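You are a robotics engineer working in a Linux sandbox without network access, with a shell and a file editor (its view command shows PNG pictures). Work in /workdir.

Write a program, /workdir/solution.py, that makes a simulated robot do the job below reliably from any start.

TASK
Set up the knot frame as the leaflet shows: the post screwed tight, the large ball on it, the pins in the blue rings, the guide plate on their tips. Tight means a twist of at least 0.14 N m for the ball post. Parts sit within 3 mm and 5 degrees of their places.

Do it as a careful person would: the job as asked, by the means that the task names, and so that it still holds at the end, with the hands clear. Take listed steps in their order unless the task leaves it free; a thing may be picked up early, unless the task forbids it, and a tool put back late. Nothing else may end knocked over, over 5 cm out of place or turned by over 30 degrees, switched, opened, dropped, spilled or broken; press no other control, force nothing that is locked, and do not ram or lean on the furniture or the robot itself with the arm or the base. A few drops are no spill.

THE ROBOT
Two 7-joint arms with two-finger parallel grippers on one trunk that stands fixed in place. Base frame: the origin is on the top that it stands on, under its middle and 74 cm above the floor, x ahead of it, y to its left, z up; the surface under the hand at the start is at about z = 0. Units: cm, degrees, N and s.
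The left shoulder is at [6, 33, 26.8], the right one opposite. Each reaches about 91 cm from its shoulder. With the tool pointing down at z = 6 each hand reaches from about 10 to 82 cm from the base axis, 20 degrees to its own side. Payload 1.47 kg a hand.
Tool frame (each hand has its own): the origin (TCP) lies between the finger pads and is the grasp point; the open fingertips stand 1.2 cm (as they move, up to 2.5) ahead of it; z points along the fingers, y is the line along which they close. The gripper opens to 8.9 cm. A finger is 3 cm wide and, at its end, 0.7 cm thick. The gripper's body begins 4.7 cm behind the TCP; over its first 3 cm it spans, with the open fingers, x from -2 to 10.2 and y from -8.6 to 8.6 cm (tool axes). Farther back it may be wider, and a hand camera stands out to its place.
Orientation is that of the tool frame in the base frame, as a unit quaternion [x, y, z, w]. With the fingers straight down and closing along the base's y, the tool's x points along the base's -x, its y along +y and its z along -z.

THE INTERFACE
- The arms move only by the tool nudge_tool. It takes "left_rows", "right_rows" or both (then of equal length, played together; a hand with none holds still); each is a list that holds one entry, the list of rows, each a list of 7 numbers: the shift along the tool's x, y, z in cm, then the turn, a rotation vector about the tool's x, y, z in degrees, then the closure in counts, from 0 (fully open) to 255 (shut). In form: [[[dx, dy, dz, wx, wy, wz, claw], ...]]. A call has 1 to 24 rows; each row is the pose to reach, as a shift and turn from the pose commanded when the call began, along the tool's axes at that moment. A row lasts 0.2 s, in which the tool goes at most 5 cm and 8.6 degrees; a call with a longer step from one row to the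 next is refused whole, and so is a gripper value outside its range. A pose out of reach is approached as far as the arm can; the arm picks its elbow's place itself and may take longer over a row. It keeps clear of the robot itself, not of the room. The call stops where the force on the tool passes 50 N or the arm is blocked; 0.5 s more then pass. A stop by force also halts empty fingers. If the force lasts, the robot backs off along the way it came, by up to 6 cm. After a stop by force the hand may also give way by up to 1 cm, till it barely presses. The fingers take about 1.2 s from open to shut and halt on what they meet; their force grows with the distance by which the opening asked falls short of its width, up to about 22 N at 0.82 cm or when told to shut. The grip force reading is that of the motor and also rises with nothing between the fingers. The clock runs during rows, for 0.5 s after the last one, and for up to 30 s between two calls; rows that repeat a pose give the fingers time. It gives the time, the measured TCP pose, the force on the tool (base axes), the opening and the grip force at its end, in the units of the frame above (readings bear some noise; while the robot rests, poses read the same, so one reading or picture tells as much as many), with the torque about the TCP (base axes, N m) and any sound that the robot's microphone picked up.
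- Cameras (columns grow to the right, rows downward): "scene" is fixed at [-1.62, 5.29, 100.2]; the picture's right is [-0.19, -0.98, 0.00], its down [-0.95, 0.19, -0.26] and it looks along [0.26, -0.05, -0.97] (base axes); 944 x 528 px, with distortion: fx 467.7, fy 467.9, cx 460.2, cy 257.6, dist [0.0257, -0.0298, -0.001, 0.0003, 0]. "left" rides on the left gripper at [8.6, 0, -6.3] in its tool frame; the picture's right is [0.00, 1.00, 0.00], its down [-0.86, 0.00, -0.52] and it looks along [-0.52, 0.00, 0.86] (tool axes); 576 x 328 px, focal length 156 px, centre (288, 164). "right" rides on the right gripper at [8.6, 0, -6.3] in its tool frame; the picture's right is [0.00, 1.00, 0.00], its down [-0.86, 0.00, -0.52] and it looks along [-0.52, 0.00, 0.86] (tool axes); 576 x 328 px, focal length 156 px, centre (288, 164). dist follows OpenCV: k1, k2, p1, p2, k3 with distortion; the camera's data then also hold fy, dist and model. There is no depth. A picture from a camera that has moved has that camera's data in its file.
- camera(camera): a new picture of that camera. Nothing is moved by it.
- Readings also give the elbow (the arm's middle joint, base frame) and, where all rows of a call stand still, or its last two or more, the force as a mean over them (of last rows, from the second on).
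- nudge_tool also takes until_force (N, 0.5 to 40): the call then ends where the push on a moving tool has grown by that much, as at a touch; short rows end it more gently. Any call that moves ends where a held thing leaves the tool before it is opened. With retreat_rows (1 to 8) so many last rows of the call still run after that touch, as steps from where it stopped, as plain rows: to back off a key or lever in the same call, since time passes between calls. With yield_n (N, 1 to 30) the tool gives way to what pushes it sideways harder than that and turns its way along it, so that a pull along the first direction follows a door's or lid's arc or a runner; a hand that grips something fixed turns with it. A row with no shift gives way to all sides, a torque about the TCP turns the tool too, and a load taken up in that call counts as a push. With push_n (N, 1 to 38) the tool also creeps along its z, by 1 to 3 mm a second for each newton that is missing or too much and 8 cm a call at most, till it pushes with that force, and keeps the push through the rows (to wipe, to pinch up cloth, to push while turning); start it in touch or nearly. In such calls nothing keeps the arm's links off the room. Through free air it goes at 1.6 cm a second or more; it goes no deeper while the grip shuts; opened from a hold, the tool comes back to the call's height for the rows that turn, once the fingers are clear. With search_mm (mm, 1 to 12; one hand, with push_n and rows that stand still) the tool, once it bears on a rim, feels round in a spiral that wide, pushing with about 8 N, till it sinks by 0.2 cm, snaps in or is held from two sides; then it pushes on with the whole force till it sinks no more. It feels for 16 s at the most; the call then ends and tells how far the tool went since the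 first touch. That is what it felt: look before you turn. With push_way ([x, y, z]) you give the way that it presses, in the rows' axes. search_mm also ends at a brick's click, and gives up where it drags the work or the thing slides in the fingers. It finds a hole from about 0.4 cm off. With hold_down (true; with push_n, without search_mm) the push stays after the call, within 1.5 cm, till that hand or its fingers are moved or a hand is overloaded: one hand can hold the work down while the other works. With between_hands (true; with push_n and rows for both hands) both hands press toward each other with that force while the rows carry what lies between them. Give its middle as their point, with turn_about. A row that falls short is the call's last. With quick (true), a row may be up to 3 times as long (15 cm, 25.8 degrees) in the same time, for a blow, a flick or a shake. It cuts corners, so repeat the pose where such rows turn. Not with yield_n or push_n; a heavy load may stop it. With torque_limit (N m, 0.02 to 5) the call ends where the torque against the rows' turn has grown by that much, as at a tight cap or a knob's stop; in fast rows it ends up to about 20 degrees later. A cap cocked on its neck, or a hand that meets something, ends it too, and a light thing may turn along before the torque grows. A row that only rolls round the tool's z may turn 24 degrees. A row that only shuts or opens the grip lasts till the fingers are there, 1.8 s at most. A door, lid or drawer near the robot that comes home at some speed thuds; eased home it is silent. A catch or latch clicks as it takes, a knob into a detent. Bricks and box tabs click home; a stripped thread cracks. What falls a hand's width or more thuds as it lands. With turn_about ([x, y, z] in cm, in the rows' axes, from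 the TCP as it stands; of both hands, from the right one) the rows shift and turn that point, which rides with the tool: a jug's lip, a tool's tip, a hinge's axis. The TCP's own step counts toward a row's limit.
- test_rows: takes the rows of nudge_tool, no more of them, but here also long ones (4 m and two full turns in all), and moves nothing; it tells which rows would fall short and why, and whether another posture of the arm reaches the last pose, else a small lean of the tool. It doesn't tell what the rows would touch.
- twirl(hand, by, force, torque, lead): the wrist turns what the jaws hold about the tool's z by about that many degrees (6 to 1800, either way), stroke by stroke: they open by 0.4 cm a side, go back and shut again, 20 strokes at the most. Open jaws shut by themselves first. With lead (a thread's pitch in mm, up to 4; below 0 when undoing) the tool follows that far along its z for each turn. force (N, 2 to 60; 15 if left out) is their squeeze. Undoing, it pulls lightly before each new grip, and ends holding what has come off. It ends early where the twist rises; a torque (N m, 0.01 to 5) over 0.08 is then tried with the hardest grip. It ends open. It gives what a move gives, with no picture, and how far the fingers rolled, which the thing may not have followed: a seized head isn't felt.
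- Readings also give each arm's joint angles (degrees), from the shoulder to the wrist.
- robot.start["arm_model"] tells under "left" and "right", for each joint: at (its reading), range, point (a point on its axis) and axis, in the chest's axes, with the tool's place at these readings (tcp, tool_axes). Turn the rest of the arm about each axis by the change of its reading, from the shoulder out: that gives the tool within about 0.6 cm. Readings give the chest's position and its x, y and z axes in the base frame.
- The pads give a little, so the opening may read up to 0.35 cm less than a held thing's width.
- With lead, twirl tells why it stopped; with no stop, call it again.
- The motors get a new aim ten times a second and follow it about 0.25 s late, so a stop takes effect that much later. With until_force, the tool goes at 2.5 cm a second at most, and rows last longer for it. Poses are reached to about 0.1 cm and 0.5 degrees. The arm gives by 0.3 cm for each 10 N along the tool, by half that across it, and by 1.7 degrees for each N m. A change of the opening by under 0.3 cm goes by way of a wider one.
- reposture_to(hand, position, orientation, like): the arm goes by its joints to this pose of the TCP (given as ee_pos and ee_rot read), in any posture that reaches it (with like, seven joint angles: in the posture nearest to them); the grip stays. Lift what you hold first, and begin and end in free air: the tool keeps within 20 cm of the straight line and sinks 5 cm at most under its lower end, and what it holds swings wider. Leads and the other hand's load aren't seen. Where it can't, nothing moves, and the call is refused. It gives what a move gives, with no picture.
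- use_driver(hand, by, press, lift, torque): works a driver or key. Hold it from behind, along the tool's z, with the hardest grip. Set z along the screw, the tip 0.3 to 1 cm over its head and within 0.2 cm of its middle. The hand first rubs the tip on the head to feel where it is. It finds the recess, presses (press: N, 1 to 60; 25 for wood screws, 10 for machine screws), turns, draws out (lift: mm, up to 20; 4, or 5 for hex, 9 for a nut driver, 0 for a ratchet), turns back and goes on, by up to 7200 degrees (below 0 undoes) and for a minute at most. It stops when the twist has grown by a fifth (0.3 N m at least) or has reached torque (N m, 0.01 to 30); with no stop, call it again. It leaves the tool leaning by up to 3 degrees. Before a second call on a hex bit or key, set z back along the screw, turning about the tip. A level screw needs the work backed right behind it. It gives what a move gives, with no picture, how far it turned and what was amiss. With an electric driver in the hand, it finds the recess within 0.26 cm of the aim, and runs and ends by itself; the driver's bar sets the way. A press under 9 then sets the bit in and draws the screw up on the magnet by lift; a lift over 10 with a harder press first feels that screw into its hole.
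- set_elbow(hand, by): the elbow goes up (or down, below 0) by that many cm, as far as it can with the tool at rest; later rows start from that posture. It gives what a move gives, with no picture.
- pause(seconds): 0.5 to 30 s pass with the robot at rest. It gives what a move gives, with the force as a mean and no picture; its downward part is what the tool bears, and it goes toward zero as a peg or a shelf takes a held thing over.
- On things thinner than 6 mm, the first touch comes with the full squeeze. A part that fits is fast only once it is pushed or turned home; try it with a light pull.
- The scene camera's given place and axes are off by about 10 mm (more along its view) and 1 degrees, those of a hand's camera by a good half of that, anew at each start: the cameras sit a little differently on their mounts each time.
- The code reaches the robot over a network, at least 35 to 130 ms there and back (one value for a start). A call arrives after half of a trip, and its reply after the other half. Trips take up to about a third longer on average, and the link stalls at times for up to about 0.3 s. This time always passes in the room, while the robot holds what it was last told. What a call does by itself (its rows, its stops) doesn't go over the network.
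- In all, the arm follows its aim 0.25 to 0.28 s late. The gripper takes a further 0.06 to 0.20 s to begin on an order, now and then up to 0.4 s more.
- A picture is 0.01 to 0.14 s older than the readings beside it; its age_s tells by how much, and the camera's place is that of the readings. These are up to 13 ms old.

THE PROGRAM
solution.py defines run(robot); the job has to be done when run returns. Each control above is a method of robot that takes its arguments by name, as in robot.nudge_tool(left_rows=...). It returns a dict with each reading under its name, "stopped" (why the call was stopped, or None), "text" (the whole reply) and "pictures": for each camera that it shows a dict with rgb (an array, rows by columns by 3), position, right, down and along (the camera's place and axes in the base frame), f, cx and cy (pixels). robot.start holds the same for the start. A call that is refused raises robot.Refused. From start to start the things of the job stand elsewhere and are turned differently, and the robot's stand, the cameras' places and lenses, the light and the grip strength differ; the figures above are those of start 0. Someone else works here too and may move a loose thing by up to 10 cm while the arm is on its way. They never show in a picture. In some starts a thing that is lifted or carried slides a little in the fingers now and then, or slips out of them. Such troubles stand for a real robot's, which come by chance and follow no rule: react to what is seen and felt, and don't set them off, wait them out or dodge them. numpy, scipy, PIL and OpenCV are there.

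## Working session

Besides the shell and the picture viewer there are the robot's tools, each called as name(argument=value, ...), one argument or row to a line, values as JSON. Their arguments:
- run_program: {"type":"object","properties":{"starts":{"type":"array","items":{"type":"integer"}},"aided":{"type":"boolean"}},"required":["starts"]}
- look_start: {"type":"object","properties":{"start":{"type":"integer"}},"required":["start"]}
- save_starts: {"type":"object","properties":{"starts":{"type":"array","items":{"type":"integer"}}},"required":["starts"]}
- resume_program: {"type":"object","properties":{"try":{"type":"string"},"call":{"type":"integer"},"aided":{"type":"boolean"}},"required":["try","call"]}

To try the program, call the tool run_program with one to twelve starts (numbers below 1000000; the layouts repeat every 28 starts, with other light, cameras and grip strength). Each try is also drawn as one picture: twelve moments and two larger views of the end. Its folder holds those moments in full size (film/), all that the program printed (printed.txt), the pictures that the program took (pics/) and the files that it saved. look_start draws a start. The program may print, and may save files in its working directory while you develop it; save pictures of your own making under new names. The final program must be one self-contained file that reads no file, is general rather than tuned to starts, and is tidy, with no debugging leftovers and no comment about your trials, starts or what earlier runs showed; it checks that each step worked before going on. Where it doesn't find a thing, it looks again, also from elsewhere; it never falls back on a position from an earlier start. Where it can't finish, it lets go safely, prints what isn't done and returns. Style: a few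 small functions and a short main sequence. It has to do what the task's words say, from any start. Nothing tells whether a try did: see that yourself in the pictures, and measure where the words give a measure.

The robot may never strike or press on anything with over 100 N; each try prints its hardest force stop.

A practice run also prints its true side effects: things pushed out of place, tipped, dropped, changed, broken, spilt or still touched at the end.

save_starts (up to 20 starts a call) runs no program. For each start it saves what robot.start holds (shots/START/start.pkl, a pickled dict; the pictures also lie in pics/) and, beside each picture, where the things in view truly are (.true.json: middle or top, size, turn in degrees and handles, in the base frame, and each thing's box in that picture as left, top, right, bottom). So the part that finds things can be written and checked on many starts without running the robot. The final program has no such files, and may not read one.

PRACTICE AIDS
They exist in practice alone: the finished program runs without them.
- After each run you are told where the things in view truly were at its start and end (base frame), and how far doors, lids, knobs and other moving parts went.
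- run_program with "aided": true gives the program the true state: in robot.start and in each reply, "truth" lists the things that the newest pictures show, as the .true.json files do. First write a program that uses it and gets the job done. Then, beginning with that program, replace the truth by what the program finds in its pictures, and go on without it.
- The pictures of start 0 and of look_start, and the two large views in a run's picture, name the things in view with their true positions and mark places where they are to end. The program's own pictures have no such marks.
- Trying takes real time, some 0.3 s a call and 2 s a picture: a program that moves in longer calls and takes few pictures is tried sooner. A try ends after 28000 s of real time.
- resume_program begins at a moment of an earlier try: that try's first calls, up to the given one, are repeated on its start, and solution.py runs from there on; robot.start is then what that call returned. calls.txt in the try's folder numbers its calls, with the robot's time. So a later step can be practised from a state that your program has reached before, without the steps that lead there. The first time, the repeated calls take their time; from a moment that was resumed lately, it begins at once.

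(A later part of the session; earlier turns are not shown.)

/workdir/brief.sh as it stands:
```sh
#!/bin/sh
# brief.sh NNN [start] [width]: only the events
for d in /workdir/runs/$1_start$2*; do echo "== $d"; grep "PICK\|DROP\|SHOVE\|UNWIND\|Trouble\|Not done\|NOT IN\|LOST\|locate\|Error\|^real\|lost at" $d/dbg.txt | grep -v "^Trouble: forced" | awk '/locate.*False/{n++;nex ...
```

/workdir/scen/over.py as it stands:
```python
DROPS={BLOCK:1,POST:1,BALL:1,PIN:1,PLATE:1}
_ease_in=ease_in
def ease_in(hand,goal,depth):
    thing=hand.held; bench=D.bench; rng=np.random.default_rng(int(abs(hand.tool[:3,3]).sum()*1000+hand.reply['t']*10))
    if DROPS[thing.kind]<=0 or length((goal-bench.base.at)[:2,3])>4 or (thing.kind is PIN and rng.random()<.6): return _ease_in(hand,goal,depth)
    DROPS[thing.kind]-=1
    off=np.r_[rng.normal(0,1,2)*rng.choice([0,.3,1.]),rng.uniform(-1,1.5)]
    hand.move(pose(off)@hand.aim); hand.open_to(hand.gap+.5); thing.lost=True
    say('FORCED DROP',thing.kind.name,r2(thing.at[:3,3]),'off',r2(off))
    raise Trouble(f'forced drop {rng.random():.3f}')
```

run_program(
  starts=[11,2,4,6,7,9,13,19],
  aided=true,
)

```text
start 11: the program ran to its end; ended at 1049 s after 594 calls; force stops 0; side effects: none; picture: runs/036_start11/film.png
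truly, at the start (base frame, cm): pin block middle [15.1, 6.9, 1.3], turned 50.0 degrees; large core ball middle [41.7, -1.1, 1.9], turned 175.0 degrees; frame pin middle [26.5, -19.2, 6.2], turned 90.0 degrees; frame pin middle [30.0, -21.0, 6.2], turned 90.0 degrees; frame pin middle [33.6, -22.9, 6.2], turned 90.0 degrees; frame pin middle [37.1, -24.8, 6.2], turned 90.0 degrees; guide plate middle [34.3, 4.6, 0.5], turned 60.0 degrees; ball post middle [15.9, -2.0, 1.6], turned -140.0 degrees; small core ball middle [40.3, -12.9, 2.1], turned 90.0 degrees; knot frame leaflet middle [58.9, -4.3, 13.3], turned -80.0 degrees; red buckle tongue middle [27.9, 22.2, 0.7], turned -10.0 degrees; thumb nut middle [37.8, 25.0, 0.8], turned -90.0 degrees; spindle cap middle [43.8, 24.0, 0.9], turned -90.0 degrees
truly, at the end (base frame, cm): pin block middle [28.3, -6.0, 2.5], turned -90.0 degrees; large core ball middle [28.3, -6.0, 8.6], turned -171.0 degrees; frame pin middle [26.3, -4.0, 7.0], turned 166.0 degrees; frame pin middle [26.3, -8.0, 7.0], turned -147.0 degrees; frame pin middle [30.3, -4.0, 7.0], turned 123.0 degrees; frame pin middle [30.3, -8.0, 7.0], turned 124.0 degrees; guide plate middle [28.3, -6.0, 11.7], turned 90.0 degrees; ball post middle [28.3, -6.0, 5.3], turned -152.0 degrees; long post middle [37.0, 68.5, 3.1], turned -95.0 degrees; orange bobbin middle [45.3, 61.5, 2.2], turned 90.0 degrees; cuff loom bed middle [30.4, 50.0, 2.1], turned -90.0 degrees

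start 2: the program ran to its end; ended at 2588 s after 1439 calls; force stops 0; side effects: none; picture: runs/036_start2/film.png
truly, at the start (base frame, cm): pin block middle [29.4, 7.9, 1.3], turned 156.0 degrees; large core ball middle [28.3, 17.4, 1.9], turned -135.0 degrees; frame pin middle [21.5, -19.2, 6.2], turned 90.0 degrees; frame pin middle [25.0, -21.1, 6.2], turned 90.0 degrees; frame pin middle [28.6, -22.9, 6.2], turned 90.0 degrees; frame pin middle [32.1, -24.8, 6.2], turned 90.0 degrees; guide plate middle [15.6, 5.1, 0.5], turned -180.0 degrees; ball post middle [30.5, -15.8, 1.6], turned -23.0 degrees; knot frame leaflet middle [56.0, -11.0, 13.3], turned -99.0 degrees; small core ball middle [35.3, -12.9, 2.1], turned 90.0 degrees; spindle cap middle [38.8, 24.0, 0.9], turned -90.0 degrees; thumb nut middle [32.8, 25.0, 0.8], turned -90.0 degrees; red buckle tongue middle [22.9, 22.2, 0.7], turned -10.0 degrees; short post middle [32.1, 33.7, 3.1], turned 96.0 degrees; green bobbin middle [40.3, 38.5, 2.2], turned 90.0 degrees
truly, at the end (base frame, cm): pin block middle [23.3, -6.0, 2.5], turned 90.0 degrees; large core ball middle [23.3, -6.0, 8.6], turned 164.0 degrees; frame pin middle [21.3, -8.0, 7.0], turned 102.0 degrees; frame pin middle [21.3, -4.0, 7.0], turned -147.0 degrees; frame pin middle [25.2, -8.0, 7.0], turned 97.0 degrees; frame pin middle [25.3, -4.0, 7.0], turned 133.0 degrees; guide plate middle [23.2, -6.0, 11.7], turned 179.0 degrees; ball post middle [23.3, -6.0, 5.3], turned 79.0 degrees; cuff loom bed middle [25.4, 50.0, 2.1], turned -90.0 degrees

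start 4: the program ran to its end; ended at 903 s after 497 calls; force stops 0; side effects: none; picture: runs/036_start4/film.png
truly, at the start (base frame, cm): pin block middle [34.1, 15.9, 1.3], turned 123.0 degrees; large core ball middle [37.5, -13.7, 1.9], turned 95.0 degrees; frame pin middle [21.5, -14.2, 6.2], turned 90.0 degrees; frame pin middle [25.0, -16.1, 6.2], turned 90.0 degrees; frame pin middle [28.6, -17.9, 6.2], turned 90.0 degrees; frame pin middle [32.1, -19.8, 6.2], turned 90.0 degrees; guide plate middle [11.0, -10.8, 0.5], turned -39.0 degrees; ball post middle [24.7, 16.2, 1.6], turned 42.0 degrees; knot frame leaflet middle [53.1, -8.7, 13.3], turned -93.0 degrees; spindle cap middle [38.8, 29.0, 0.9], turned -90.0 degrees; small core ball middle [35.3, -7.9, 2.1], turned 90.0 degrees; thumb nut middle [32.8, 30.0, 0.8], turned -90.0 degrees; red buckle tongue middle [22.9, 27.2, 0.7], turned -10.0 degrees; short post middle [32.1, 38.7, 3.1], turned 96.0 degrees; green bobbin middle [40.3, 43.5, 2.2], turned 90.0 degrees
truly, at the end (base frame, cm): pin block middle [23.3, -1.0, 2.5], turned 180.0 degrees; large core ball middle [23.3, -1.0, 8.6], turned 91.0 degrees; frame pin middle [21.3, -3.0, 7.0], turned 168.0 degrees; frame pin middle [21.3, 1.0, 7.0], turned -146.0 degrees; frame pin middle [25.3, -3.0, 7.0], turned 123.0 degrees; frame pin middle [25.3, 1.0, 7.0], turned 122.0 degrees; guide plate middle [23.3, -1.0, 11.7], turned 0.0 degrees; ball post middle [23.3, -1.0, 5.3], turned -1.0 degrees; long post middle [32.0, 73.5, 3.1], turned -95.0 degrees; orange bobbin middle [40.3, 66.5, 2.2], turned 90.0 degrees; bobbin spindle middle [39.8, 57.6, 4.2], turned 90.0 degrees; cuff loom bed middle [25.4, 55.0, 2.1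], turned -90.0 degrees; bobbin spindle middle [39.8, 52.4, 4.2], turned 90.0 degrees; cuff loom leaflet middle [58.6, 55.0, 13.3], turned -90.0 degrees; green bobbin middle [40.3, 43.5, 2.2], turned 90.0 degrees

start 6: the program ran to its end; ended at 2217 s after 1309 calls; force stops 0; side effects: none; picture: runs/036_start6/film.png
truly, at the start (base frame, cm): pin block middle [15.9, 4.9, 1.3], turned 123.0 degrees; large core ball middle [27.0, 10.8, 1.9], turned 112.0 degrees; frame pin middle [21.5, -24.2, 6.2], turned 90.0 degrees; frame pin middle [25.0, -26.1, 6.2], turned 90.0 degrees; frame pin middle [28.6, -27.9, 6.2], turned 90.0 degrees; frame pin middle [32.1, -29.8, 6.2], turned 90.0 degrees; guide plate middle [36.1, 2.3, 0.5], turned 93.0 degrees; ball post middle [12.6, -6.3, 1.6], turned 15.0 degrees; knot frame leaflet middle [53.7, -6.0, 13.3], turned -95.0 degrees; spindle cap middle [38.8, 19.0, 0.9], turned -90.0 degrees; small core ball middle [35.3, -17.9, 2.1], turned 90.0 degrees; thumb nut middle [32.8, 20.0, 0.8], turned -90.0 degrees; short post middle [32.1, 28.7, 3.1], turned 96.0 degrees; green bobbin middle [40.3, 33.5, 2.2], turned 90.0 degrees
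truly, at the end (base frame, cm): pin block middle [23.3, -11.0, 2.5], turned 180.0 degrees; large core ball middle [23.3, -11.0, 8.6], turned -107.0 degrees; frame pin middle [21.3, -12.9, 7.0], turned 167.0 degrees; frame pin middle [21.3, -9.0, 7.0], turned -169.0 degrees; frame pin middle [25.3, -13.0, 7.0], turned 123.0 degrees; frame pin middle [25.3, -9.0, 7.0], turned 133.0 degrees; guide plate middle [23.3, -10.9, 11.7], turned 89.0 degrees; ball post middle [23.3, -11.0, 5.3], turned -142.0 degrees; cuff loom bed middle [25.4, 45.0, 2.1], turned -90.0 degrees

start 7: the program ran to its end; ended at 1526 s after 823 calls; force stops 0; side effects: none; picture: runs/036_start7/film.png
truly, at the start (base frame, cm): pin block middle [28.4, 20.8, 1.3], turned -113.0 degrees; large core ball middle [33.4, -6.0, 1.9], turned -110.0 degrees; frame pin middle [26.5, -9.2, 6.2], turned 90.0 degrees; frame pin middle [30.0, -11.1, 6.2], turned 90.0 degrees; frame pin middle [33.6, -12.9, 6.2], turned 90.0 degrees; frame pin middle [37.1, -14.8, 6.2], turned 90.0 degrees; guide plate middle [14.3, 22.9, 0.5], turned -161.0 degrees; ball post middle [17.7, -9.1, 1.6], turned -14.0 degrees; knot frame leaflet middle [55.9, 2.6, 13.3], turned -96.0 degrees; small core ball middle [40.3, -2.9, 2.1], turned 90.0 degrees; red buckle tongue middle [27.9, 32.2, 0.7], turned -10.0 degrees; thumb nut middle [37.8, 35.0, 0.8], turned -90.0 degrees; spindle cap middle [43.8, 34.0, 0.9], turned -90.0 degrees; short post middle [37.1, 43.6, 3.1], turned 96.0 degrees
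truly, at the end (base frame, cm): pin block middle [28.3, 4.0, 2.5], turned -90.0 degrees; large core ball middle [28.3, 4.0, 8.6], turned 178.0 degrees; frame pin middle [26.3, 2.0, 7.0], turned 168.0 degrees; frame pin middle [26.3, 6.0, 7.0], turned -147.0 degrees; frame pin middle [30.3, 2.0, 7.0], turned -56.0 degrees; frame pin middle [30.3, 6.0, 7.0], turned 99.0 degrees; guide plate middle [28.3, 4.0, 11.7], turned 180.0 degrees; ball post middle [28.3, 4.0, 5.3], turned 41.0 degrees; cuff loom bed middle [30.4, 60.0, 2.1], turned -90.0 degrees; long post middle [37.0, 78.5, 3.1], turned -95.0 degrees; bobbin spindle middle [44.8, 62.6, 4.2], turned 90.0 degrees; orange bobbin middle [45.3, 71.5, 2.2], turned 90.0 degrees; bobbin spindle middle [44.8, 57.4, 4.2], turned 90.0 degrees; green bobbin middle [45.3, 48.5, 2.2], turned 90.0 degrees; short post middle [37.1, 43.6, 3.1], turned 96.0 degrees

start 9: the program ran to its end; ended at 2446 s after 1339 calls; force stops 0; side effects: none; picture: runs/036_start9/film.png
truly, at the start (base frame, cm): pin block middle [17.8, -21.2, 1.3], turned -162.0 degrees; large core ball middle [26.7, -35.5, 1.9], turned 162.0 degrees; frame pin middle [26.5, -24.2, 6.2], turned 90.0 degrees; frame pin middle [30.0, -26.1, 6.2], turned 90.0 degrees; frame pin middle [33.6, -27.9, 6.2], turned 90.0 degrees; frame pin middle [37.1, -29.8, 6.2], turned 90.0 degrees; guide plate middle [42.2, 7.0, 0.5], turned 76.0 degrees; knot frame leaflet middle [58.6, -1.1, 13.3], turned -89.0 degrees; small core ball middle [40.3, -17.9, 2.1], turned 90.0 degrees; spindle cap middle [43.8, 19.0, 0.9], turned -90.0 degrees; thumb nut middle [37.8, 20.0, 0.8], turned -90.0 degrees; red buckle tongue middle [27.9, 17.2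, 0.7], turned -10.0 degrees; short post middle [37.1, 28.6, 3.1], turned 96.0 degrees; green bobbin middle [45.3, 33.5, 2.2], turned 90.0 degrees
truly, at the end (base frame, cm): pin block middle [28.3, -11.0, 2.5], turned -90.0 degrees; large core ball middle [27.7, -11.5, 8.8], turned -53.0 degrees; frame pin middle [26.2, -13.1, 7.0], turned 151.0 degrees; frame pin middle [26.3, -9.0, 7.0], turned -123.0 degrees; frame pin middle [30.3, -13.0, 7.0], turned 123.0 degrees; frame pin middle [30.4, -8.9, 7.0], turned 133.0 degrees; guide plate middle [30.4, -8.9, 7.1], turned -15.0 degrees; ball post middle [28.3, -11.0, 5.3], turned 44.0 degrees; white sample bracelet middle [29.4, 92.3, 0.9], turned -58.0 degrees; cuff loom bed middle [30.4, 45.0, 2.1], turned -90.0 degrees

start 13: the program ran to its end; ended at 1001 s after 491 calls; force stops 0; side effects: none; picture: runs/036_start13/film.png
truly, at the start (base frame, cm): pin block middle [20.5, 4.8, 1.3], turned 1.0 degrees; large core ball middle [40.1, -2.6, 1.9], turned 163.0 degrees; frame pin middle [26.5, -24.2, 6.2], turned 90.0 degrees; frame pin middle [30.0, -26.0, 6.2], turned 90.0 degrees; frame pin middle [33.6, -27.9, 6.2], turned 90.0 degrees; frame pin middle [37.1, -29.8, 6.2], turned 90.0 degrees; guide plate middle [34.9, 7.7, 0.5], turned 85.0 degrees; ball post middle [31.2, 0.1, 1.6], turned -58.0 degrees; spindle cap middle [43.8, 19.0, 0.9], turned -90.0 degrees; thumb nut middle [37.8, 20.0, 0.8], turned -90.0 degrees; knot frame leaflet middle [60.2, -15.8, 13.3], turned -105.0 degrees; red buckle tongue middle [27.9, 17.2, 0.7], turned -10.0 degrees; small core ball middle [40.3, -17.9, 2.1], turned 90.0 degrees; short post middle [37.1, 28.7, 3.1], turned 96.0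 degrees; green bobbin middle [45.3, 33.5, 2.2], turned 90.0 degrees
truly, at the end (base frame, cm): pin block middle [28.3, -11.0, 2.5], turned 0.0 degrees; large core ball middle [28.3, -11.0, 8.6], turned -139.0 degrees; frame pin middle [26.3, -9.0, 7.0], turned 152.0 degrees; frame pin middle [26.3, -13.0, 7.0], turned -148.0 degrees; frame pin middle [30.3, -9.0, 7.0], turned 123.0 degrees; frame pin middle [30.3, -13.0, 7.0], turned 121.0 degrees; guide plate middle [28.3, -11.0, 11.7], turned 90.0 degrees; ball post middle [28.3, -11.0, 5.3], turned -103.0 degrees; long post middle [37.0, 63.5, 3.1], turned -95.0 degrees; orange bobbin middle [45.3, 56.5, 2.2], turned 90.0 degrees; cuff loom bed middle [30.4, 45.0, 2.1], turned -90.0 degrees; bobbin spindle middle [44.8, 47.6, 4.2], turned 90.0 degrees; bobbin spindle middle [44.8, 42.4, 4.2], turned 90.0 degrees

start 19: the program ran to its end; ended at 297 s after 238 calls; force stops 0; side effects: none; picture: runs/036_start19/film.png
truly, at the start (base frame, cm): pin block middle [18.5, 14.0, 1.3], turned -165.0 degrees; large core ball middle [38.5, -16.9, 1.9], turned -76.0 degrees; frame pin middle [21.5, -14.2, 6.2], turned 90.0 degrees; frame pin middle [25.0, -16.1, 6.2], turned 90.0 degrees; frame pin middle [28.6, -17.9, 6.2], turned 90.0 degrees; frame pin middle [32.1, -19.8, 6.2], turned 90.0 degrees; guide plate middle [12.5, -6.9, 0.5], turned 17.0 degrees; ball post middle [41.1, 15.9, 1.6], turned 5.0 degrees; knot frame leaflet middle [55.5, 7.2, 13.3], turned -94.0 degrees; small core ball middle [35.3, -7.9, 2.1], turned 90.0 degrees; spindle cap middle [38.8, 29.0, 0.9], turned -90.0 degrees; thumb nut middle [32.8, 30.0, 0.8], turned -90.0 degrees; red buckle tongue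 middle [22.9, 27.2, 0.7], turned -10.0 degrees; short post middle [32.1, 38.7, 3.1], turned 96.0 degrees; green bobbin middle [40.3, 43.5, 2.2], turned 90.0 degrees
truly, at the end (base frame, cm): pin block middle [23.3, -1.0, 2.5], turned -90.0 degrees; large core ball middle [38.5, -16.9, 1.9], turned -76.0 degrees; frame pin middle [21.5, -14.2, 6.2], turned 90.0 degrees; frame pin middle [25.0, -16.1, 6.2], turned 90.0 degrees; frame pin middle [28.6, -17.9, 6.2], turned 90.0 degrees; frame pin middle [32.1, -19.8, 6.2], turned 90.0 degrees; guide plate middle [12.5, -6.9, 0.5], turned 17.0 degrees; ball post middle [41.1, 15.9, 1.6], turned 5.0 degrees; small core ball middle [35.3, -7.9, 2.1], turned 90.0 degrees; red buckle tongue middle [22.9, 27.2, 0.7], turned -10.0 degrees; thumb nut middle [32.8, 30.0, 0.8], turned -90.0 degrees; knot frame leaflet middle [55.5, 7.2, 13.3], turned -94.0 degrees; green bobbin middle [40.3, 43.5, 2.2], turned 90.0 degrees
```

```bash
cd /workdir; cat runs/036_start19/dbg.txt | cut -c1-170; ./brief.sh 036 9 130
```

```text
[77 v12] SURVEY 0.65 0.29 -0.00 -0.78 0.70 -0.51 | -0.02 -0.36 0.53 -0.32 0.70 -0.12 |
    base .05 -.04 yaw -.0;  rack .02 -.05 yaw .1; block -.01 .05 -.05 yaw .1;  post .10 .03;  ball .08 -.10; plate -.02 -.04 yaw -.5;
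[77 v12] PICK pin block at 18.49 14.05 1.25 right yaw -75 lean -0,15 open 8.2 room 3.0 real 68
[107 v17]   grip 0.63 change 0.01 0.04 0.03 err 0.03 0.01 0.15 yaw -0.3
[111 v17] FORCED DROP pin block 23.01 -0.89 9.02 off -0.32 0.12 0.30
Trouble: forced drop 0.989
[134 v20]   locate pin block True [0.59, 0.57, 0.57, 0.42, 0.42, 0.34, 0.17, 0.09] 21.45 -0.69 5.00 tilt 120 err 0.25 -0.09 0.40 tilt 120.1/101 1.1s
[146 v23]   locate pin block True [0.25, 0.42, 0.21, 0.34, 0.24, 0.13, 0.05, 0.85] 21.17 -0.67 4.60 tilt 101 err -0.03 -0.07 0.00 tilt 101.1/101 1.0s
[158 v26]   confirm3 pin block 0.91 moved 0.02 err -0.03 -0.06 0.02 tilt 100.9/101
[158 v26] PICK pin block at 21.17 -0.66 4.62 right yaw 179 lean -8,15 open 8.2 room 2.1 real 105
[166 v27]     signs 0.00 -0.02 
[176 v30]   grip 0.86 change 0.03 -0.00 0.05 err 0.08 -0.02 0.13 tilt 101.5/101
[184 v31]   ease to 29.00 16.00 3.10 yaw -110 lean -0,3
[189 v31]   ends -0.03 0.01 -0.17
[207 v34]     signs 0.00 -0.02 
[207 v34]   locate pin block True [0.84, 0.84, 0.84, 0.85, 0.44, 0.31, -0.08, 0.85] 28.96 16.02 2.80 tilt 90 err 0.06 0.02 0.00 tilt 90.0/90 1.3s
[222 v37]   locate pin block True [0.93, 0.93, 0.93, 0.93, 0.27, 0.32, -0.12, 0.93] 28.94 16.00 2.80 tilt 90 err 0.04 -0.00 0.00 tilt 90.0/90 1.2s
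[240 v37] PICK pin block at 28.94 16.00 2.80 left yaw 69 lean 0,-30 open 8.2 room 2.3 real 147
[266 v42]   ease to 23.32 -0.99 2.45 yaw 90 lean -0,59
[276 v42]     stop 23.29 0.91 4.22 aim 23.33 0.92 3.40 F [0.2, 0.2, 0.2] gap 5.57 
[276 v42]   ends -0.02 0.00 0.67
[279 v42]     unreachable left 2 30.00 22.00 34.00 150 [0. 0.]
[279 v42]     unreachable left 3 30.00 22.00 34.00 150 [0. 0.]
[279 v42]     unreachable left 2 30.00 22.00 34.00 150 [0. 0.]
[279 v42]     unreachable left 3 30.00 22.00 34.00 150 [0. 0.]
[279 v42]     unreachable left 2 30.00 22.00 34.00 150 [0. 0.]
[279 v42]     unreachable left 3 30.00 22.00 34.00 150 [0. 0.]
[279 v42]     unreachable left 2 30.00 22.00 34.00 150 [0. 0.]
[279 v42]     unreachable left 3 30.00 22.00 34.00 150 [0. 0.]
[280 v42]     lost at 23.27 5.21 6.83 aim 30.00 22.00 34.00 gap 6.62 
Trouble: the left hand does not get clear
[282 v42]     lost at 23.27 5.21 6.83 aim 23.27 9.48 9.43 gap 7.75 
Trouble: the left hand does not get where it should
[282 v42]     unreachable left 2 30.00 22.00 34.00 150 [0. 0.]
[282 v42]     unreachable left 3 30.00 22.00 34.00 150 [0. 0.]
[282 v42]     unreachable left 2 30.00 22.00 34.00 150 [0. 0.]
[282 v42]     unreachable left 3 30.00 22.00 34.00 150 [0. 0.]
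[282 v42]     unreachable left 2 30.00 22.00 34.00 150 [0. 0.]
[282 v42]     unreachable left 3 30.00 22.00 34.00 150 [0. 0.]
[282 v42]     unreachable left 2 30.00 22.00 34.00 150 [0. 0.]
[282 v42]     unreachable left 3 30.00 22.00 34.00 150 [0. 0.]
[284 v42]     lost at 23.27 5.21 6.83 aim 30.00 22.00 34.00 gap 7.75 
Trouble: the left hand does not get clear
[286 v42]     lost at 23.27 5.21 6.83 aim 23.27 9.48 9.43 gap 8.87 
Trouble: the left hand does not get where it should
[286 v42]     unreachable left 2 30.00 22.00 34.00 150 [0. 0.]
[286 v42]     unreachable left 3 30.00 22.00 34.00 150 [0. 0.]
[286 v42]     unreachable left 2 30.00 22.00 34.00 150 [0. 0.]
[286 v42]     unreachable left 3 30.00 22.00 34.00 150 [0. 0.]
[286 v42]     unreachable left 2 30.00 22.00 34.00 150 [0. 0.]
[286 v42]     unreachable left 3 30.00 22.00 34.00 150 [0. 0.]
[286 v42]     unreachable left 2 30.00 22.00 34.00 150 [0. 0.]
[286 v42]     unreachable left 3 30.00 22.00 34.00 150 [0. 0.]
[287 v42]     lost at 23.28 5.21 6.83 aim 30.00 22.00 34.00 gap 8.87 
Trouble: the left hand does not get clear
[289 v42]     lost at 23.27 5.22 6.82 aim 23.27 9.48 9.43 gap 8.87 
Trouble: the left hand does not get where it should
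[289 v42]     unreachable left 2 30.00 22.00 34.00 150 [0. 0.]
[289 v42]     unreachable left 3 30.00 22.00 34.00 150 [0. 0.]
[289 v42]     unreachable left 2 30.00 22.00 34.00 150 [0. 0.]
[289 v42]     unreachable left 3 30.00 22.00 34.00 150 [0. 0.]
[289 v42]     unreachable left 2 30.00 22.00 34.00 150 [0. 0.]
[289 v42]     unreachable left 3 30.00 22.00 34.00 150 [0. 0.]
[289 v42]     unreachable left 2 30.00 22.00 34.00 150 [0. 0.]
[289 v42]     unreachable left 3 30.00 22.00 34.00 150 [0. 0.]
[291 v42]     lost at 23.27 5.22 6.82 aim 30.00 22.00 34.00 gap 8.87 
Trouble: the left hand does not get clear
[291 v42]     lost at 23.27 5.21 6.82 aim 23.27 9.49 9.42 gap 8.87 
Trouble: the left hand does not get where it should
[291 v42]     unreachable left 2 30.00 22.00 34.00 150 [0. 0.]
[291 v42]     unreachable left 3 30.00 22.00 34.00 150 [0. 0.]
[291 v42]     unreachable left 2 30.00 22.00 34.00 150 [0. 0.]
[291 v42]     unreachable left 3 30.00 22.00 34.00 150 [0. 0.]
[291 v42]     unreachable left 2 30.00 22.00 34.00 150 [0. 0.]
[291 v42]     unreachable left 3 30.00 22.00 34.00 150 [0. 0.]
[291 v42]     unreachable left 2 30.00 22.00 34.00 150 [0. 0.]
[291 v42]     unreachable left 3 30.00 22.00 34.00 150 [0. 0.]
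[293 v42]     lost at 23.27 5.21 6.82 aim 30.00 22.00 34.00 gap 8.87 
Trouble: the left hand does not get clear
[294 v42]     lost at 23.27 5.21 6.82 aim 23.27 9.48 9.42 gap 8.87 
Trouble: the left hand does not get where it should
[294 v42]     unreachable left 2 30.00 22.00 34.00 150 [0. 0.]
[294 v42]     unreachable left 3 30.00 22.00 34.00 150 [0. 0.]
[294 v42]     unreachable left 2 30.00 22.00 34.00 150 [0. 0.]
[294 v42]     unreachable left 3 30.00 22.00 34.00 150 [0. 0.]
[294 v42]     unreachable left 2 30.00 22.00 34.00 150 [0. 0.]
[294 v42]     unreachable left 3 30.00 22.00 34.00 150 [0. 0.]
[294 v42]     unreachable left 2 30.00 22.00 34.00 150 [0. 0.]
[294 v42]     unreachable left 3 30.00 22.00 34.00 150 [0. 0.]
[295 v42]     lost at 23.27 5.21 6.82 aim 30.00 22.00 34.00 gap 8.87 
Trouble: the left hand does not get clear
[296 v42]     lost at 23.27 5.21 6.82 aim 23.27 9.48 9.42 gap 8.87 
Trouble: the left hand does not get where it should
[296 v42]     unreachable left 2 30.00 22.00 34.00 150 [0. 0.]
[296 v42]     unreachable left 3 30.00 22.00 34.00 150 [0. 0.]
[296 v42]     unreachable left 2 30.00 22.00 34.00 150 [0. 0.]
[296 v42]     unreachable left 3 30.00 22.00 34.00 150 [0. 0.]
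[296 v42]     unreachable left 2 30.00 22.00 34.00 150 [0. 0.]
[296 v42]     unreachable left 3 30.00 22.00 34.00 150 [0. 0.]
[296 v42]     unreachable left 2 30.00 22.00 34.00 150 [0. 0.]
[296 v42]     unreachable left 3 30.00 22.00 34.00 150 [0. 0.]
[297 v42]     lost at 23.27 5.21 6.82 aim 30.00 22.00 34.00 gap 8.87 
Trouble: the left hand does not get clear
Not done: the post screwed tight
Not done: the large ball on the post
Not done: the pins in the blue rings
Not done: the guide plate on their tips
real 210
== /workdir/runs/036_start9
[90] PICK pin block at 17.7 -21.2 1.25 right yaw -72 lean 0,-15 room 1.2
[127] DROP pin block 27.8 -10.4 9.68 off -0.42 0.51 0.90
[164]   locate pin block 26.2 -11.1 4.48 tilt 65 err -0.06 0.01 -0.02 tilt 65.2/65
[177] PICK pin block at 26.2 -11.1 4.49 right yaw 172 lean -4,30 room -0.7
[239] PICK ball post at 14.6 -6.02 1.60 right yaw -90 lean 0,0 room 2.1
[269] DROP ball post 28.2 -11.0 8.12 off 0 0 -0.96
[301]   locate ball post 28.2 -11.0 5.82 tilt 1 err -0.03 -0.01 0.02 tilt 1.2/0
[315] PICK ball post at 28.3 -11.0 5.81 right yaw -135 lean 0,0 room 1.5
[450] PICK large ball at 26.6 -35.6 1.90 right yaw 105 lean 0,0 room 2.8
[487] DROP large ball 28.0 -10.4 10.8 off -0.19 0.54 -0.25
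[518]   locate large ball 28.3 -11.0 8.62 tilt 1 err 0 -0.01 0.02
[532] PICK pin at 26.4 -24.2 6.15 right yaw 150 lean 0,0 room 2.5
[590] PICK pin at 30.0 -26.1 6.15 right yaw 150 lean 0,0 room 2.5
[628] DROP pin 25.7 -7.67 11.4 off -0.61 1.29 -0.55
[698]   locate pin 20.9 15.0 0.40 tilt 90 err -0.26 -0.04 0 tilt 90.0/90
[698] PICK pin at 20.9 15.0 0.40 left yaw -173 lean 0,0 room 3.0
[817] PICK pin at 33.5 -28.0 6.15 right yaw 150 lean 0,0 room 2.5
[870] PICK pin at 37.0 -29.8 6.15 right yaw -135 lean 0,0 room 3.0
[934] PICK guide plate at 42.2 7.04 0.50 right yaw -14 lean -0,0 room 3.0
[967] DROP guide plate 28.9 -12.4 17.0 off 0.58 -1.41 1.35
   (2 not found)
[1028]   locate guide plate 32.3 -12.3 3.99 tilt 90 err 1.90 -3.48 -3.11 tilt 89.6/119
   (1 not found)
[1054]   UNWIND left [-88.  61. 144. 131. -31. 103.  36.] [ 26. -42.  -1. 134.  -0.  88.  -5.] True
   (2 not found)
[1119]   locate guide plate 32.0 -11.6 4.43 tilt 90 err 1.69 -2.78 -2.67 tilt 89.9/119
   (1 not found)
[1145]   UNWIND left [-117.   48.  156.  133.  -17.   92.   16.] [ 26. -42.  -1. 134.  -0.  88.  -5.] True
   (4 not found)
Trouble: the guide plate is nowhere to be seen
   (2 not found)
[1266]   locate guide plate 32.1 -11.9 4.53 tilt 89 err 1.76 -3.05 -2.57 tilt 88.7/119
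   (1 not found)
[1292]   UNWIND left [-88.  61. 145. 131. -31. 102.  36.] [ 26. -42.  -1. 134.  -0.  88.  -5.] True
   (1 not found)
[1326]   locate guide plate 31.8 -11.3 4.77 tilt 89 err 1.48 -2.48 -2.33 tilt 89.4/119
   (1 not found)
[1368]   locate guide plate 31.8 -11.4 4.59 tilt 82 err 1.43 -2.56 -2.51 tilt 82.0/119
   (1 not found)
[1393]   UNWIND left [-116.   48.  156.  133.  -18.   92.   17.] [ 26. -42.  -0. 134.  -0.  88.  -5.] True
   (4 not found)
Trouble: the guide plate is nowhere to be seen
   (2 not found)
[1514]   locate guide plate 31.8 -11.6 4.35 tilt 82 err 1.44 -2.74 -2.75 tilt 82.3/119
   (1 not found)
[1540]   UNWIND left [-88.  61. 144. 131. -31. 103.  36.] [ 25. -42.  -0. 134.  -0.  88.  -5.] True
   (1 not found)
[1574]   locate guide plate 31.5 -11.3 4.61 tilt 79 err 1.19 -2.40 -2.49 tilt 78.8/119
   (1 not found)
[1616]   locate guide plate 31.7 -11.5 4.50 tilt 80 err 1.32 -2.65 -2.60 tilt 79.6/119
   (1 not found)
[1641]   UNWIND left [-116.   48.  156.  133.  -18.   92.   17.] [ 26. -42.  -0. 134.  -0.  88.  -5.] True
   (4 not found)
Trouble: the guide plate is nowhere to be seen
   (2 not found)
[1762]   locate guide plate 31.5 -11.7 4.45 tilt 79 err 1.15 -2.84 -2.65 tilt 79.1/119
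   (1 not found)
[1787]   UNWIND left [-87.  61. 144. 131. -31. 103.  36.] [ 25. -42.  -0. 134.  -0.  88.  -5.] True
   (2 not found)
[1852]   locate guide plate 31.7 -11.6 4.56 tilt 79 err 1.31 -2.74 -2.54 tilt 79.4/119
   (1 not found)
[1876]   UNWIND left [-116.   48.  156.  133.  -18.   92.   17.] [ 26. -42.  -1. 134.  -0.  88.  -5.] True
   (4 not found)
Trouble: the guide plate is nowhere to be seen
   (2 not found)
[1998]   locate guide plate 31.6 -11.7 4.53 tilt 84 err 1.20 -2.83 -2.57 tilt 83.6/119
   (1 not found)
[2024]   UNWIND left [-88.  61. 144. 131. -31. 102.  35.] [ 26. -42.  -1. 134.  -0.  88.  -5.] True
   (1 not found)
[2059]   locate guide plate 31.3 -11.2 4.67 tilt 82 err 0.92 -2.33 -2.43 tilt 82.3/119
   (1 not found)
[2102]   locate guide plate 31.4 -11.4 4.67 tilt 78 err 1.08 -2.57 -2.43 tilt 77.7/119
   (1 not found)
[2127]   UNWIND left [-116.   48.  156.  133.  -18.   92.   17.] [ 26. -42.  -1. 134.  -0.  88.  -5.] True
   (4 not found)
Trouble: the guide plate is nowhere to be seen
   (2 not found)
[2248]   locate guide plate 31.3 -11.4 4.68 tilt 80 err 0.94 -2.57 -2.42 tilt 79.8/119
   (1 not found)
[2274]   UNWIND left [-88.  61. 145. 131. -31. 102.  36.] [ 26. -42.  -1. 134.  -0.  88.  -5.] True
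   (2 not found)
[2338]   locate guide plate 31.4 -11.4 4.69 tilt 77 err 1.06 -2.52 -2.41 tilt 76.7/119
   (1 not found)
[2365]   UNWIND left [-116.   48.  156.  133.  -18.   92.   17.] [ 26. -42.  -0. 134.  -0.  88.  -5.] True
   (4 not found)
Trouble: the guide plate is nowhere to be seen
Not done: the guide plate on their tips
real 1225
```

```bash
cd /workdir; ./brief.sh 036 2 110; ./brief.sh 036 6 110
```

```text
== /workdir/runs/036_start2
[77] PICK pin block at 29.4 7.89 1.25 right yaw -114 lean -0,-0 room 3.0
[112] DROP pin block 23.6 -5.96 9.19 off 0.25 0.11 0.46
[148]   locate pin block 25.4 -6.04 4.64 tilt 102 err -0.05 -0.04 0.04 tilt 101.7/102
[176] PICK pin block at 25.4 -6.04 4.61 left yaw 180 lean -0,-45 room -1.8
[234]   UNWIND left [ -34.  -20.   43.  112. -166.  -83.  155.] [ 26. -42.  -0. 134.  -0.  88.  -5.] True
[254] PICK ball post at 30.4 -15.8 1.60 left yaw -150 lean 0,0 room 0.8
[282] DROP ball post 23.2 -6.05 10.2 off 0 0 0.99
[311]   locate ball post 31.3 -15.8 1.10 tilt 90 err 0.07 0.01 0 tilt 90.0/89
[342] PICK ball post at 31.3 -15.8 1.10 right yaw -86 lean 0,0 room 0.1
[403]   locate ball post 36.1 8.23 1.10 tilt 90 err 0.07 -0.07 0 tilt 90.0/89
[432] PICK ball post at 36.1 8.23 1.10 left yaw 71 lean -0,45 room 2.5
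[499] PICK ball post at 23.3 -6.00 5.81 left yaw 114 lean 0,-0 room 1.5
[641] PICK large ball at 28.3 17.4 1.90 left yaw 120 lean 0,0 room 2.8
[668] DROP large ball 23.4 -6.04 11.4 off 0.07 -0.01 0.37
[696]   locate large ball 7.99 -0.26 1.90 tilt 0 err -0.11 0.04 0
[710] PICK large ball at 7.99 -0.26 1.90 left yaw 180 lean 0,-30 room 1.1
[780] PICK pin at 21.4 -19.2 6.15 right yaw 150 lean 0,0 room 2.5
[808] DROP pin 22.1 -7.78 11.5 off 0.90 0.13 -0.08
[828]   confirm3 large ball -0.03 LOST err -15.2 -26.9 6.69
[917]   locate pin 12.8 -11.8 0.40 tilt 90 err 0.33 -0.29 0 tilt 90.0/90
[930] PICK large ball at 38.4 21.0 1.90 left yaw 105 lean 0,0 room 1.7
[991] PICK pin at 12.8 -11.8 0.40 right yaw -127 lean 0,0 room 1.1
[1008]     lost at 12.6 -11.6 4.71 aim 12.5 -11.7 4.56 gap 0.01  6 (right hand): the held thing left the tool;
Trouble: the pin is not in the fingers
[1097]   locate pin 13.3 -11.8 0.40 tilt 90 err 0.39 -0.21 0 tilt 90.0/90
[1102] PICK pin at 13.3 -11.8 0.40 right yaw -127 lean 0,0 room 0.6
[1296] PICK pin at 25.0 -21.1 6.15 right yaw 150 lean 0,0 room 2.5
[1352] PICK pin at 28.5 -23.0 6.15 right yaw 150 lean 0,0 room 2.5
Trouble: something is in the way to the pin
   (1 not found)
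[1408]   locate pin 25.8 -4.14 5.30 tilt 27 err 4.57 -0.14 -1.70 tilt 27.2/0
   (1 not found)
[1450]   locate pin 26.4 -3.22 4.93 tilt 41 err 5.18 0.78 -2.07 tilt 41.1/0
   (6 not found)
[1598]   locate pin 28.5 -23.0 6.15 tilt 0 err -0.05 -0.11 -0.05
   (1 not found)
[1654]   locate pin 25.3 -7.97 6.95 tilt 0 err 4.00 0.03 -0.05
   (1 not found)
[1677]   locate pin 28.5 -23.0 6.15 tilt 0 err -0.05 -0.11 -0.05
   (3 not found)
Trouble: the pin is nowhere to be seen
   (1 not found)
[1803]   locate pin 25.8 -4.80 5.70 tilt 27 err 4.57 -0.80 -1.30 tilt 27.0/0
   (7 not found)
[1978]   locate pin 28.5 -23.0 6.15 tilt 0 err -0.05 -0.11 -0.05
   (1 not found)
[2033]   locate pin 25.3 -7.97 6.95 tilt 0 err 4.00 0.03 -0.05
   (1 not found)
[2057]   locate pin 28.5 -23.0 6.15 tilt 0 err -0.05 -0.11 -0.05
   (3 not found)
Trouble: the pin is nowhere to be seen
   (1 not found)
[2182]   locate pin 25.8 -5.13 6.35 tilt 27 err 4.52 -1.13 -0.65 tilt 26.8/0
   (7 not found)
[2385]   locate pin 28.5 -23.0 6.15 tilt 0 err -0.05 -0.11 -0.05
[2385] PICK pin at 28.5 -23.0 6.15 right yaw 180 lean 0,0 room 1.6
[2441] PICK pin at 32.0 -24.9 6.15 right yaw -135 lean 0,0 room 3.0
[2502] PICK guide plate at 15.5 5.16 0.50 right yaw -90 lean 0,0 room 1.2
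[2533] DROP guide plate 23.2 -5.91 15.1 off 0 0 -0.55
[2564]   locate guide plate 23.2 -6.04 11.7 tilt 3 err 0 -0.04 0.04 yaw -0.7 tilt 3.4/3
real 1331
== /workdir/runs/036_start6
[58]   UNWIND left [-107.   51.  151.  132.  -22.   95.   22.] [ 26. -42.  -1. 134.  -0.  88.  -5.] True
[90] PICK pin block at 15.9 4.94 1.25 right yaw -147 lean 0,-0 room 2.8
[125] DROP pin block 23.2 -11.0 9.35 off 0 0 0.66
[153]   locate pin block 21.2 -10.8 4.65 tilt 98 err -0.02 0.06 0.05 tilt 98.2/98
[174] PICK pin block at 21.2 -10.8 4.67 right yaw 177 lean -3,-0 room 2.8
[235]   locate pin block 15.7 5.53 2.80 tilt 90 err 0.03 0.03 0 tilt 90.0/90
[235] PICK pin block at 15.7 5.53 2.80 right yaw -110 lean 0,-0 room 3.0
[296]   locate pin block 15.9 6.00 2.80 tilt 90 err 0 0 0 tilt 90.0/90
[314] PICK pin block at 15.9 6.00 2.80 left yaw 140 lean 0,-30 room 2.7
[382] PICK ball post at 12.5 -6.29 1.60 left yaw 105 lean 0,0 room 0.9
[409] DROP ball post 23.0 -10.9 8.51 off -0.25 0.02 -0.59
[438]   locate ball post 21.8 -9.40 4.80 tilt 90 err 0.05 0 0 tilt 90.0/89
[451] PICK ball post at 21.8 -9.39 4.84 left yaw 128 lean -0,45 room 0.8
[476]     lost at 21.8 -8.46 18.8 aim 24.7 -9.61 10.1 gap 0.0  10 (left hand): the held thing left the tool; t
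Trouble: the ball post is not in the fingers
[486]   UNWIND left [  87.  -21.  -45.  112.  165.  -83. -164.] [ 25. -42.  -0. 134.  -0.  88.  -5.] True
[517]   locate ball post 17.6 0.68 1.10 tilt 90 err 0.02 -0.02 0 tilt 90.0/90
[538]   UNWIND left [ 97. -64. -37. 131. -34. 105.  39.] [ 26. -42.  -0. 134.  -1.  88.  -5.] True
[546] PICK ball post at 17.6 0.68 1.10 right yaw -61 lean 0,0 room 3.0
[610]   locate ball post 15.9 6.11 1.10 tilt 90 err 0.06 0.01 0 tilt 90.0/90
[639] PICK ball post at 15.9 6.11 1.10 left yaw 100 lean 0,0 room 2.1
[699]   locate ball post 16.0 5.95 1.10 tilt 90 err -0.01 -0.05 0 tilt 90.0/90
[724]   UNWIND left [-102.   54.  149.  132.  -25.   97.   26.] [ 26. -42.  -0. 134.  -0.  88.  -5.] True
[733] PICK ball post at 16.0 5.95 1.10 right yaw -50 lean 0,0 room 2.9
[798]   locate ball post 15.9 6.09 1.10 tilt 90 err -0.01 -0.01 0 tilt 90.0/90
[828] PICK ball post at 15.9 6.09 1.10 left yaw 60 lean -0,45 room 1.9
[895] PICK ball post at 23.3 -10.9 5.79 left yaw 111 lean -0,0 room 1.5
[1026] PICK large ball at 27.0 10.8 1.90 left yaw 135 lean 0,0 room 3.0
[1054] DROP large ball 22.0 -9.98 11.8 off -1.22 1.04 0.87
[1082]   locate large ball 6.51 -0.76 1.90 tilt 0 err -0.09 -0.06 0
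[1096] PICK large ball at 6.51 -0.76 1.90 left yaw -0 lean -0,45 room 0.6
[1116]   confirm1 large ball 0 LOST err -0.02 -0.05 0
Trouble: the large ball does not lie as it did
   (1 not found)
[1166]   locate large ball 6.51 -0.74 1.90 tilt 0 err -0.09 -0.04 0
[1190]   UNWIND left [-94.  58. 146. 132. -29.  99.  31.] [ 26. -42.  -1. 134.  -0.  88.  -5.] True
[1199] PICK large ball at 6.51 -0.74 1.90 right yaw -0 lean -0,45 room 0.6
[1216]   confirm1 large ball 0 LOST err -0.05 0 0
Trouble: the large ball does not lie as it did
   (1 not found)
[1265]   locate large ball 6.50 -0.72 1.90 tilt 0 err -0.10 -0.02 0
[1286] PICK large ball at 6.50 -0.72 1.90 right yaw -0 lean -0,45 room 0.6
[1306]   confirm1 large ball 0 LOST err -0.01 -0.02 0
Trouble: the large ball does not lie as it did
   (1 not found)
[1355]   locate large ball 6.51 -0.72 1.90 tilt 0 err -0.09 -0.02 0
[1391] PICK large ball at 6.51 -0.72 1.90 left yaw -0 lean -0,45 room 0.6
[1408]   confirm1 large ball 0 LOST err -0.03 -0.04 0
Trouble: the large ball does not lie as it did
   (1 not found)
[1456]   locate large ball 6.53 -0.75 1.90 tilt 0 err -0.07 -0.05 0
[1481]   UNWIND left [-93.  58. 146. 132. -29. 100.  32.] [ 26. -42.  -1. 134.  -0.  88.  -5.] True
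[1481] PICK large ball at 6.53 -0.75 1.90 left yaw 180 lean 0,-30 room 0.2
[1498]     lost at 7.11 -0.78 3.53 aim 7.11 -0.74 5.43 gap 3.76 
Trouble: the left hand does not get where it should
[1553]   locate large ball 17.8 5.54 1.90 tilt 0 err 0.03 0.04 0
[1584] PICK large ball at 17.8 5.54 1.90 right yaw -105 lean 0,0 room 3.0
[1632] PICK pin at 21.4 -24.2 6.15 right yaw 150 lean 0,0 room 2.5
[1684] PICK pin at 25.0 -26.1 6.15 right yaw 150 lean 0,0 room 2.5
[1722] DROP pin 21.0 -9.29 13.1 off -0.48 -0.45 1.21
[1764]   locate pin 23.9 -0.48 0.40 tilt 90 err 0.16 -0.28 0 tilt 90.0/90
[1764] PICK pin at 23.9 -0.48 0.40 right yaw -159 lean 0,0 room 1.4
[1971] PICK pin at 28.5 -28.0 6.15 right yaw 150 lean 0,0 room 2.5
[2023] PICK pin at 32.0 -29.9 6.15 right yaw -135 lean 0,0 room 3.0
[2078] PICK guide plate at 36.1 2.26 0.50 right yaw -87 lean 0,-0 room 2.1
[2108] DROP guide plate 23.4 -11.2 16.6 off 0.21 -0.17 0.87
[2143]   locate guide plate 23.2 -11.5 13.1 tilt 18 err 0.03 0.06 0.01 tilt 17.8/18
[2157] PICK guide plate at 23.2 -11.5 13.1 right yaw -99 lean -11,0 room 1.4
real 1197
```

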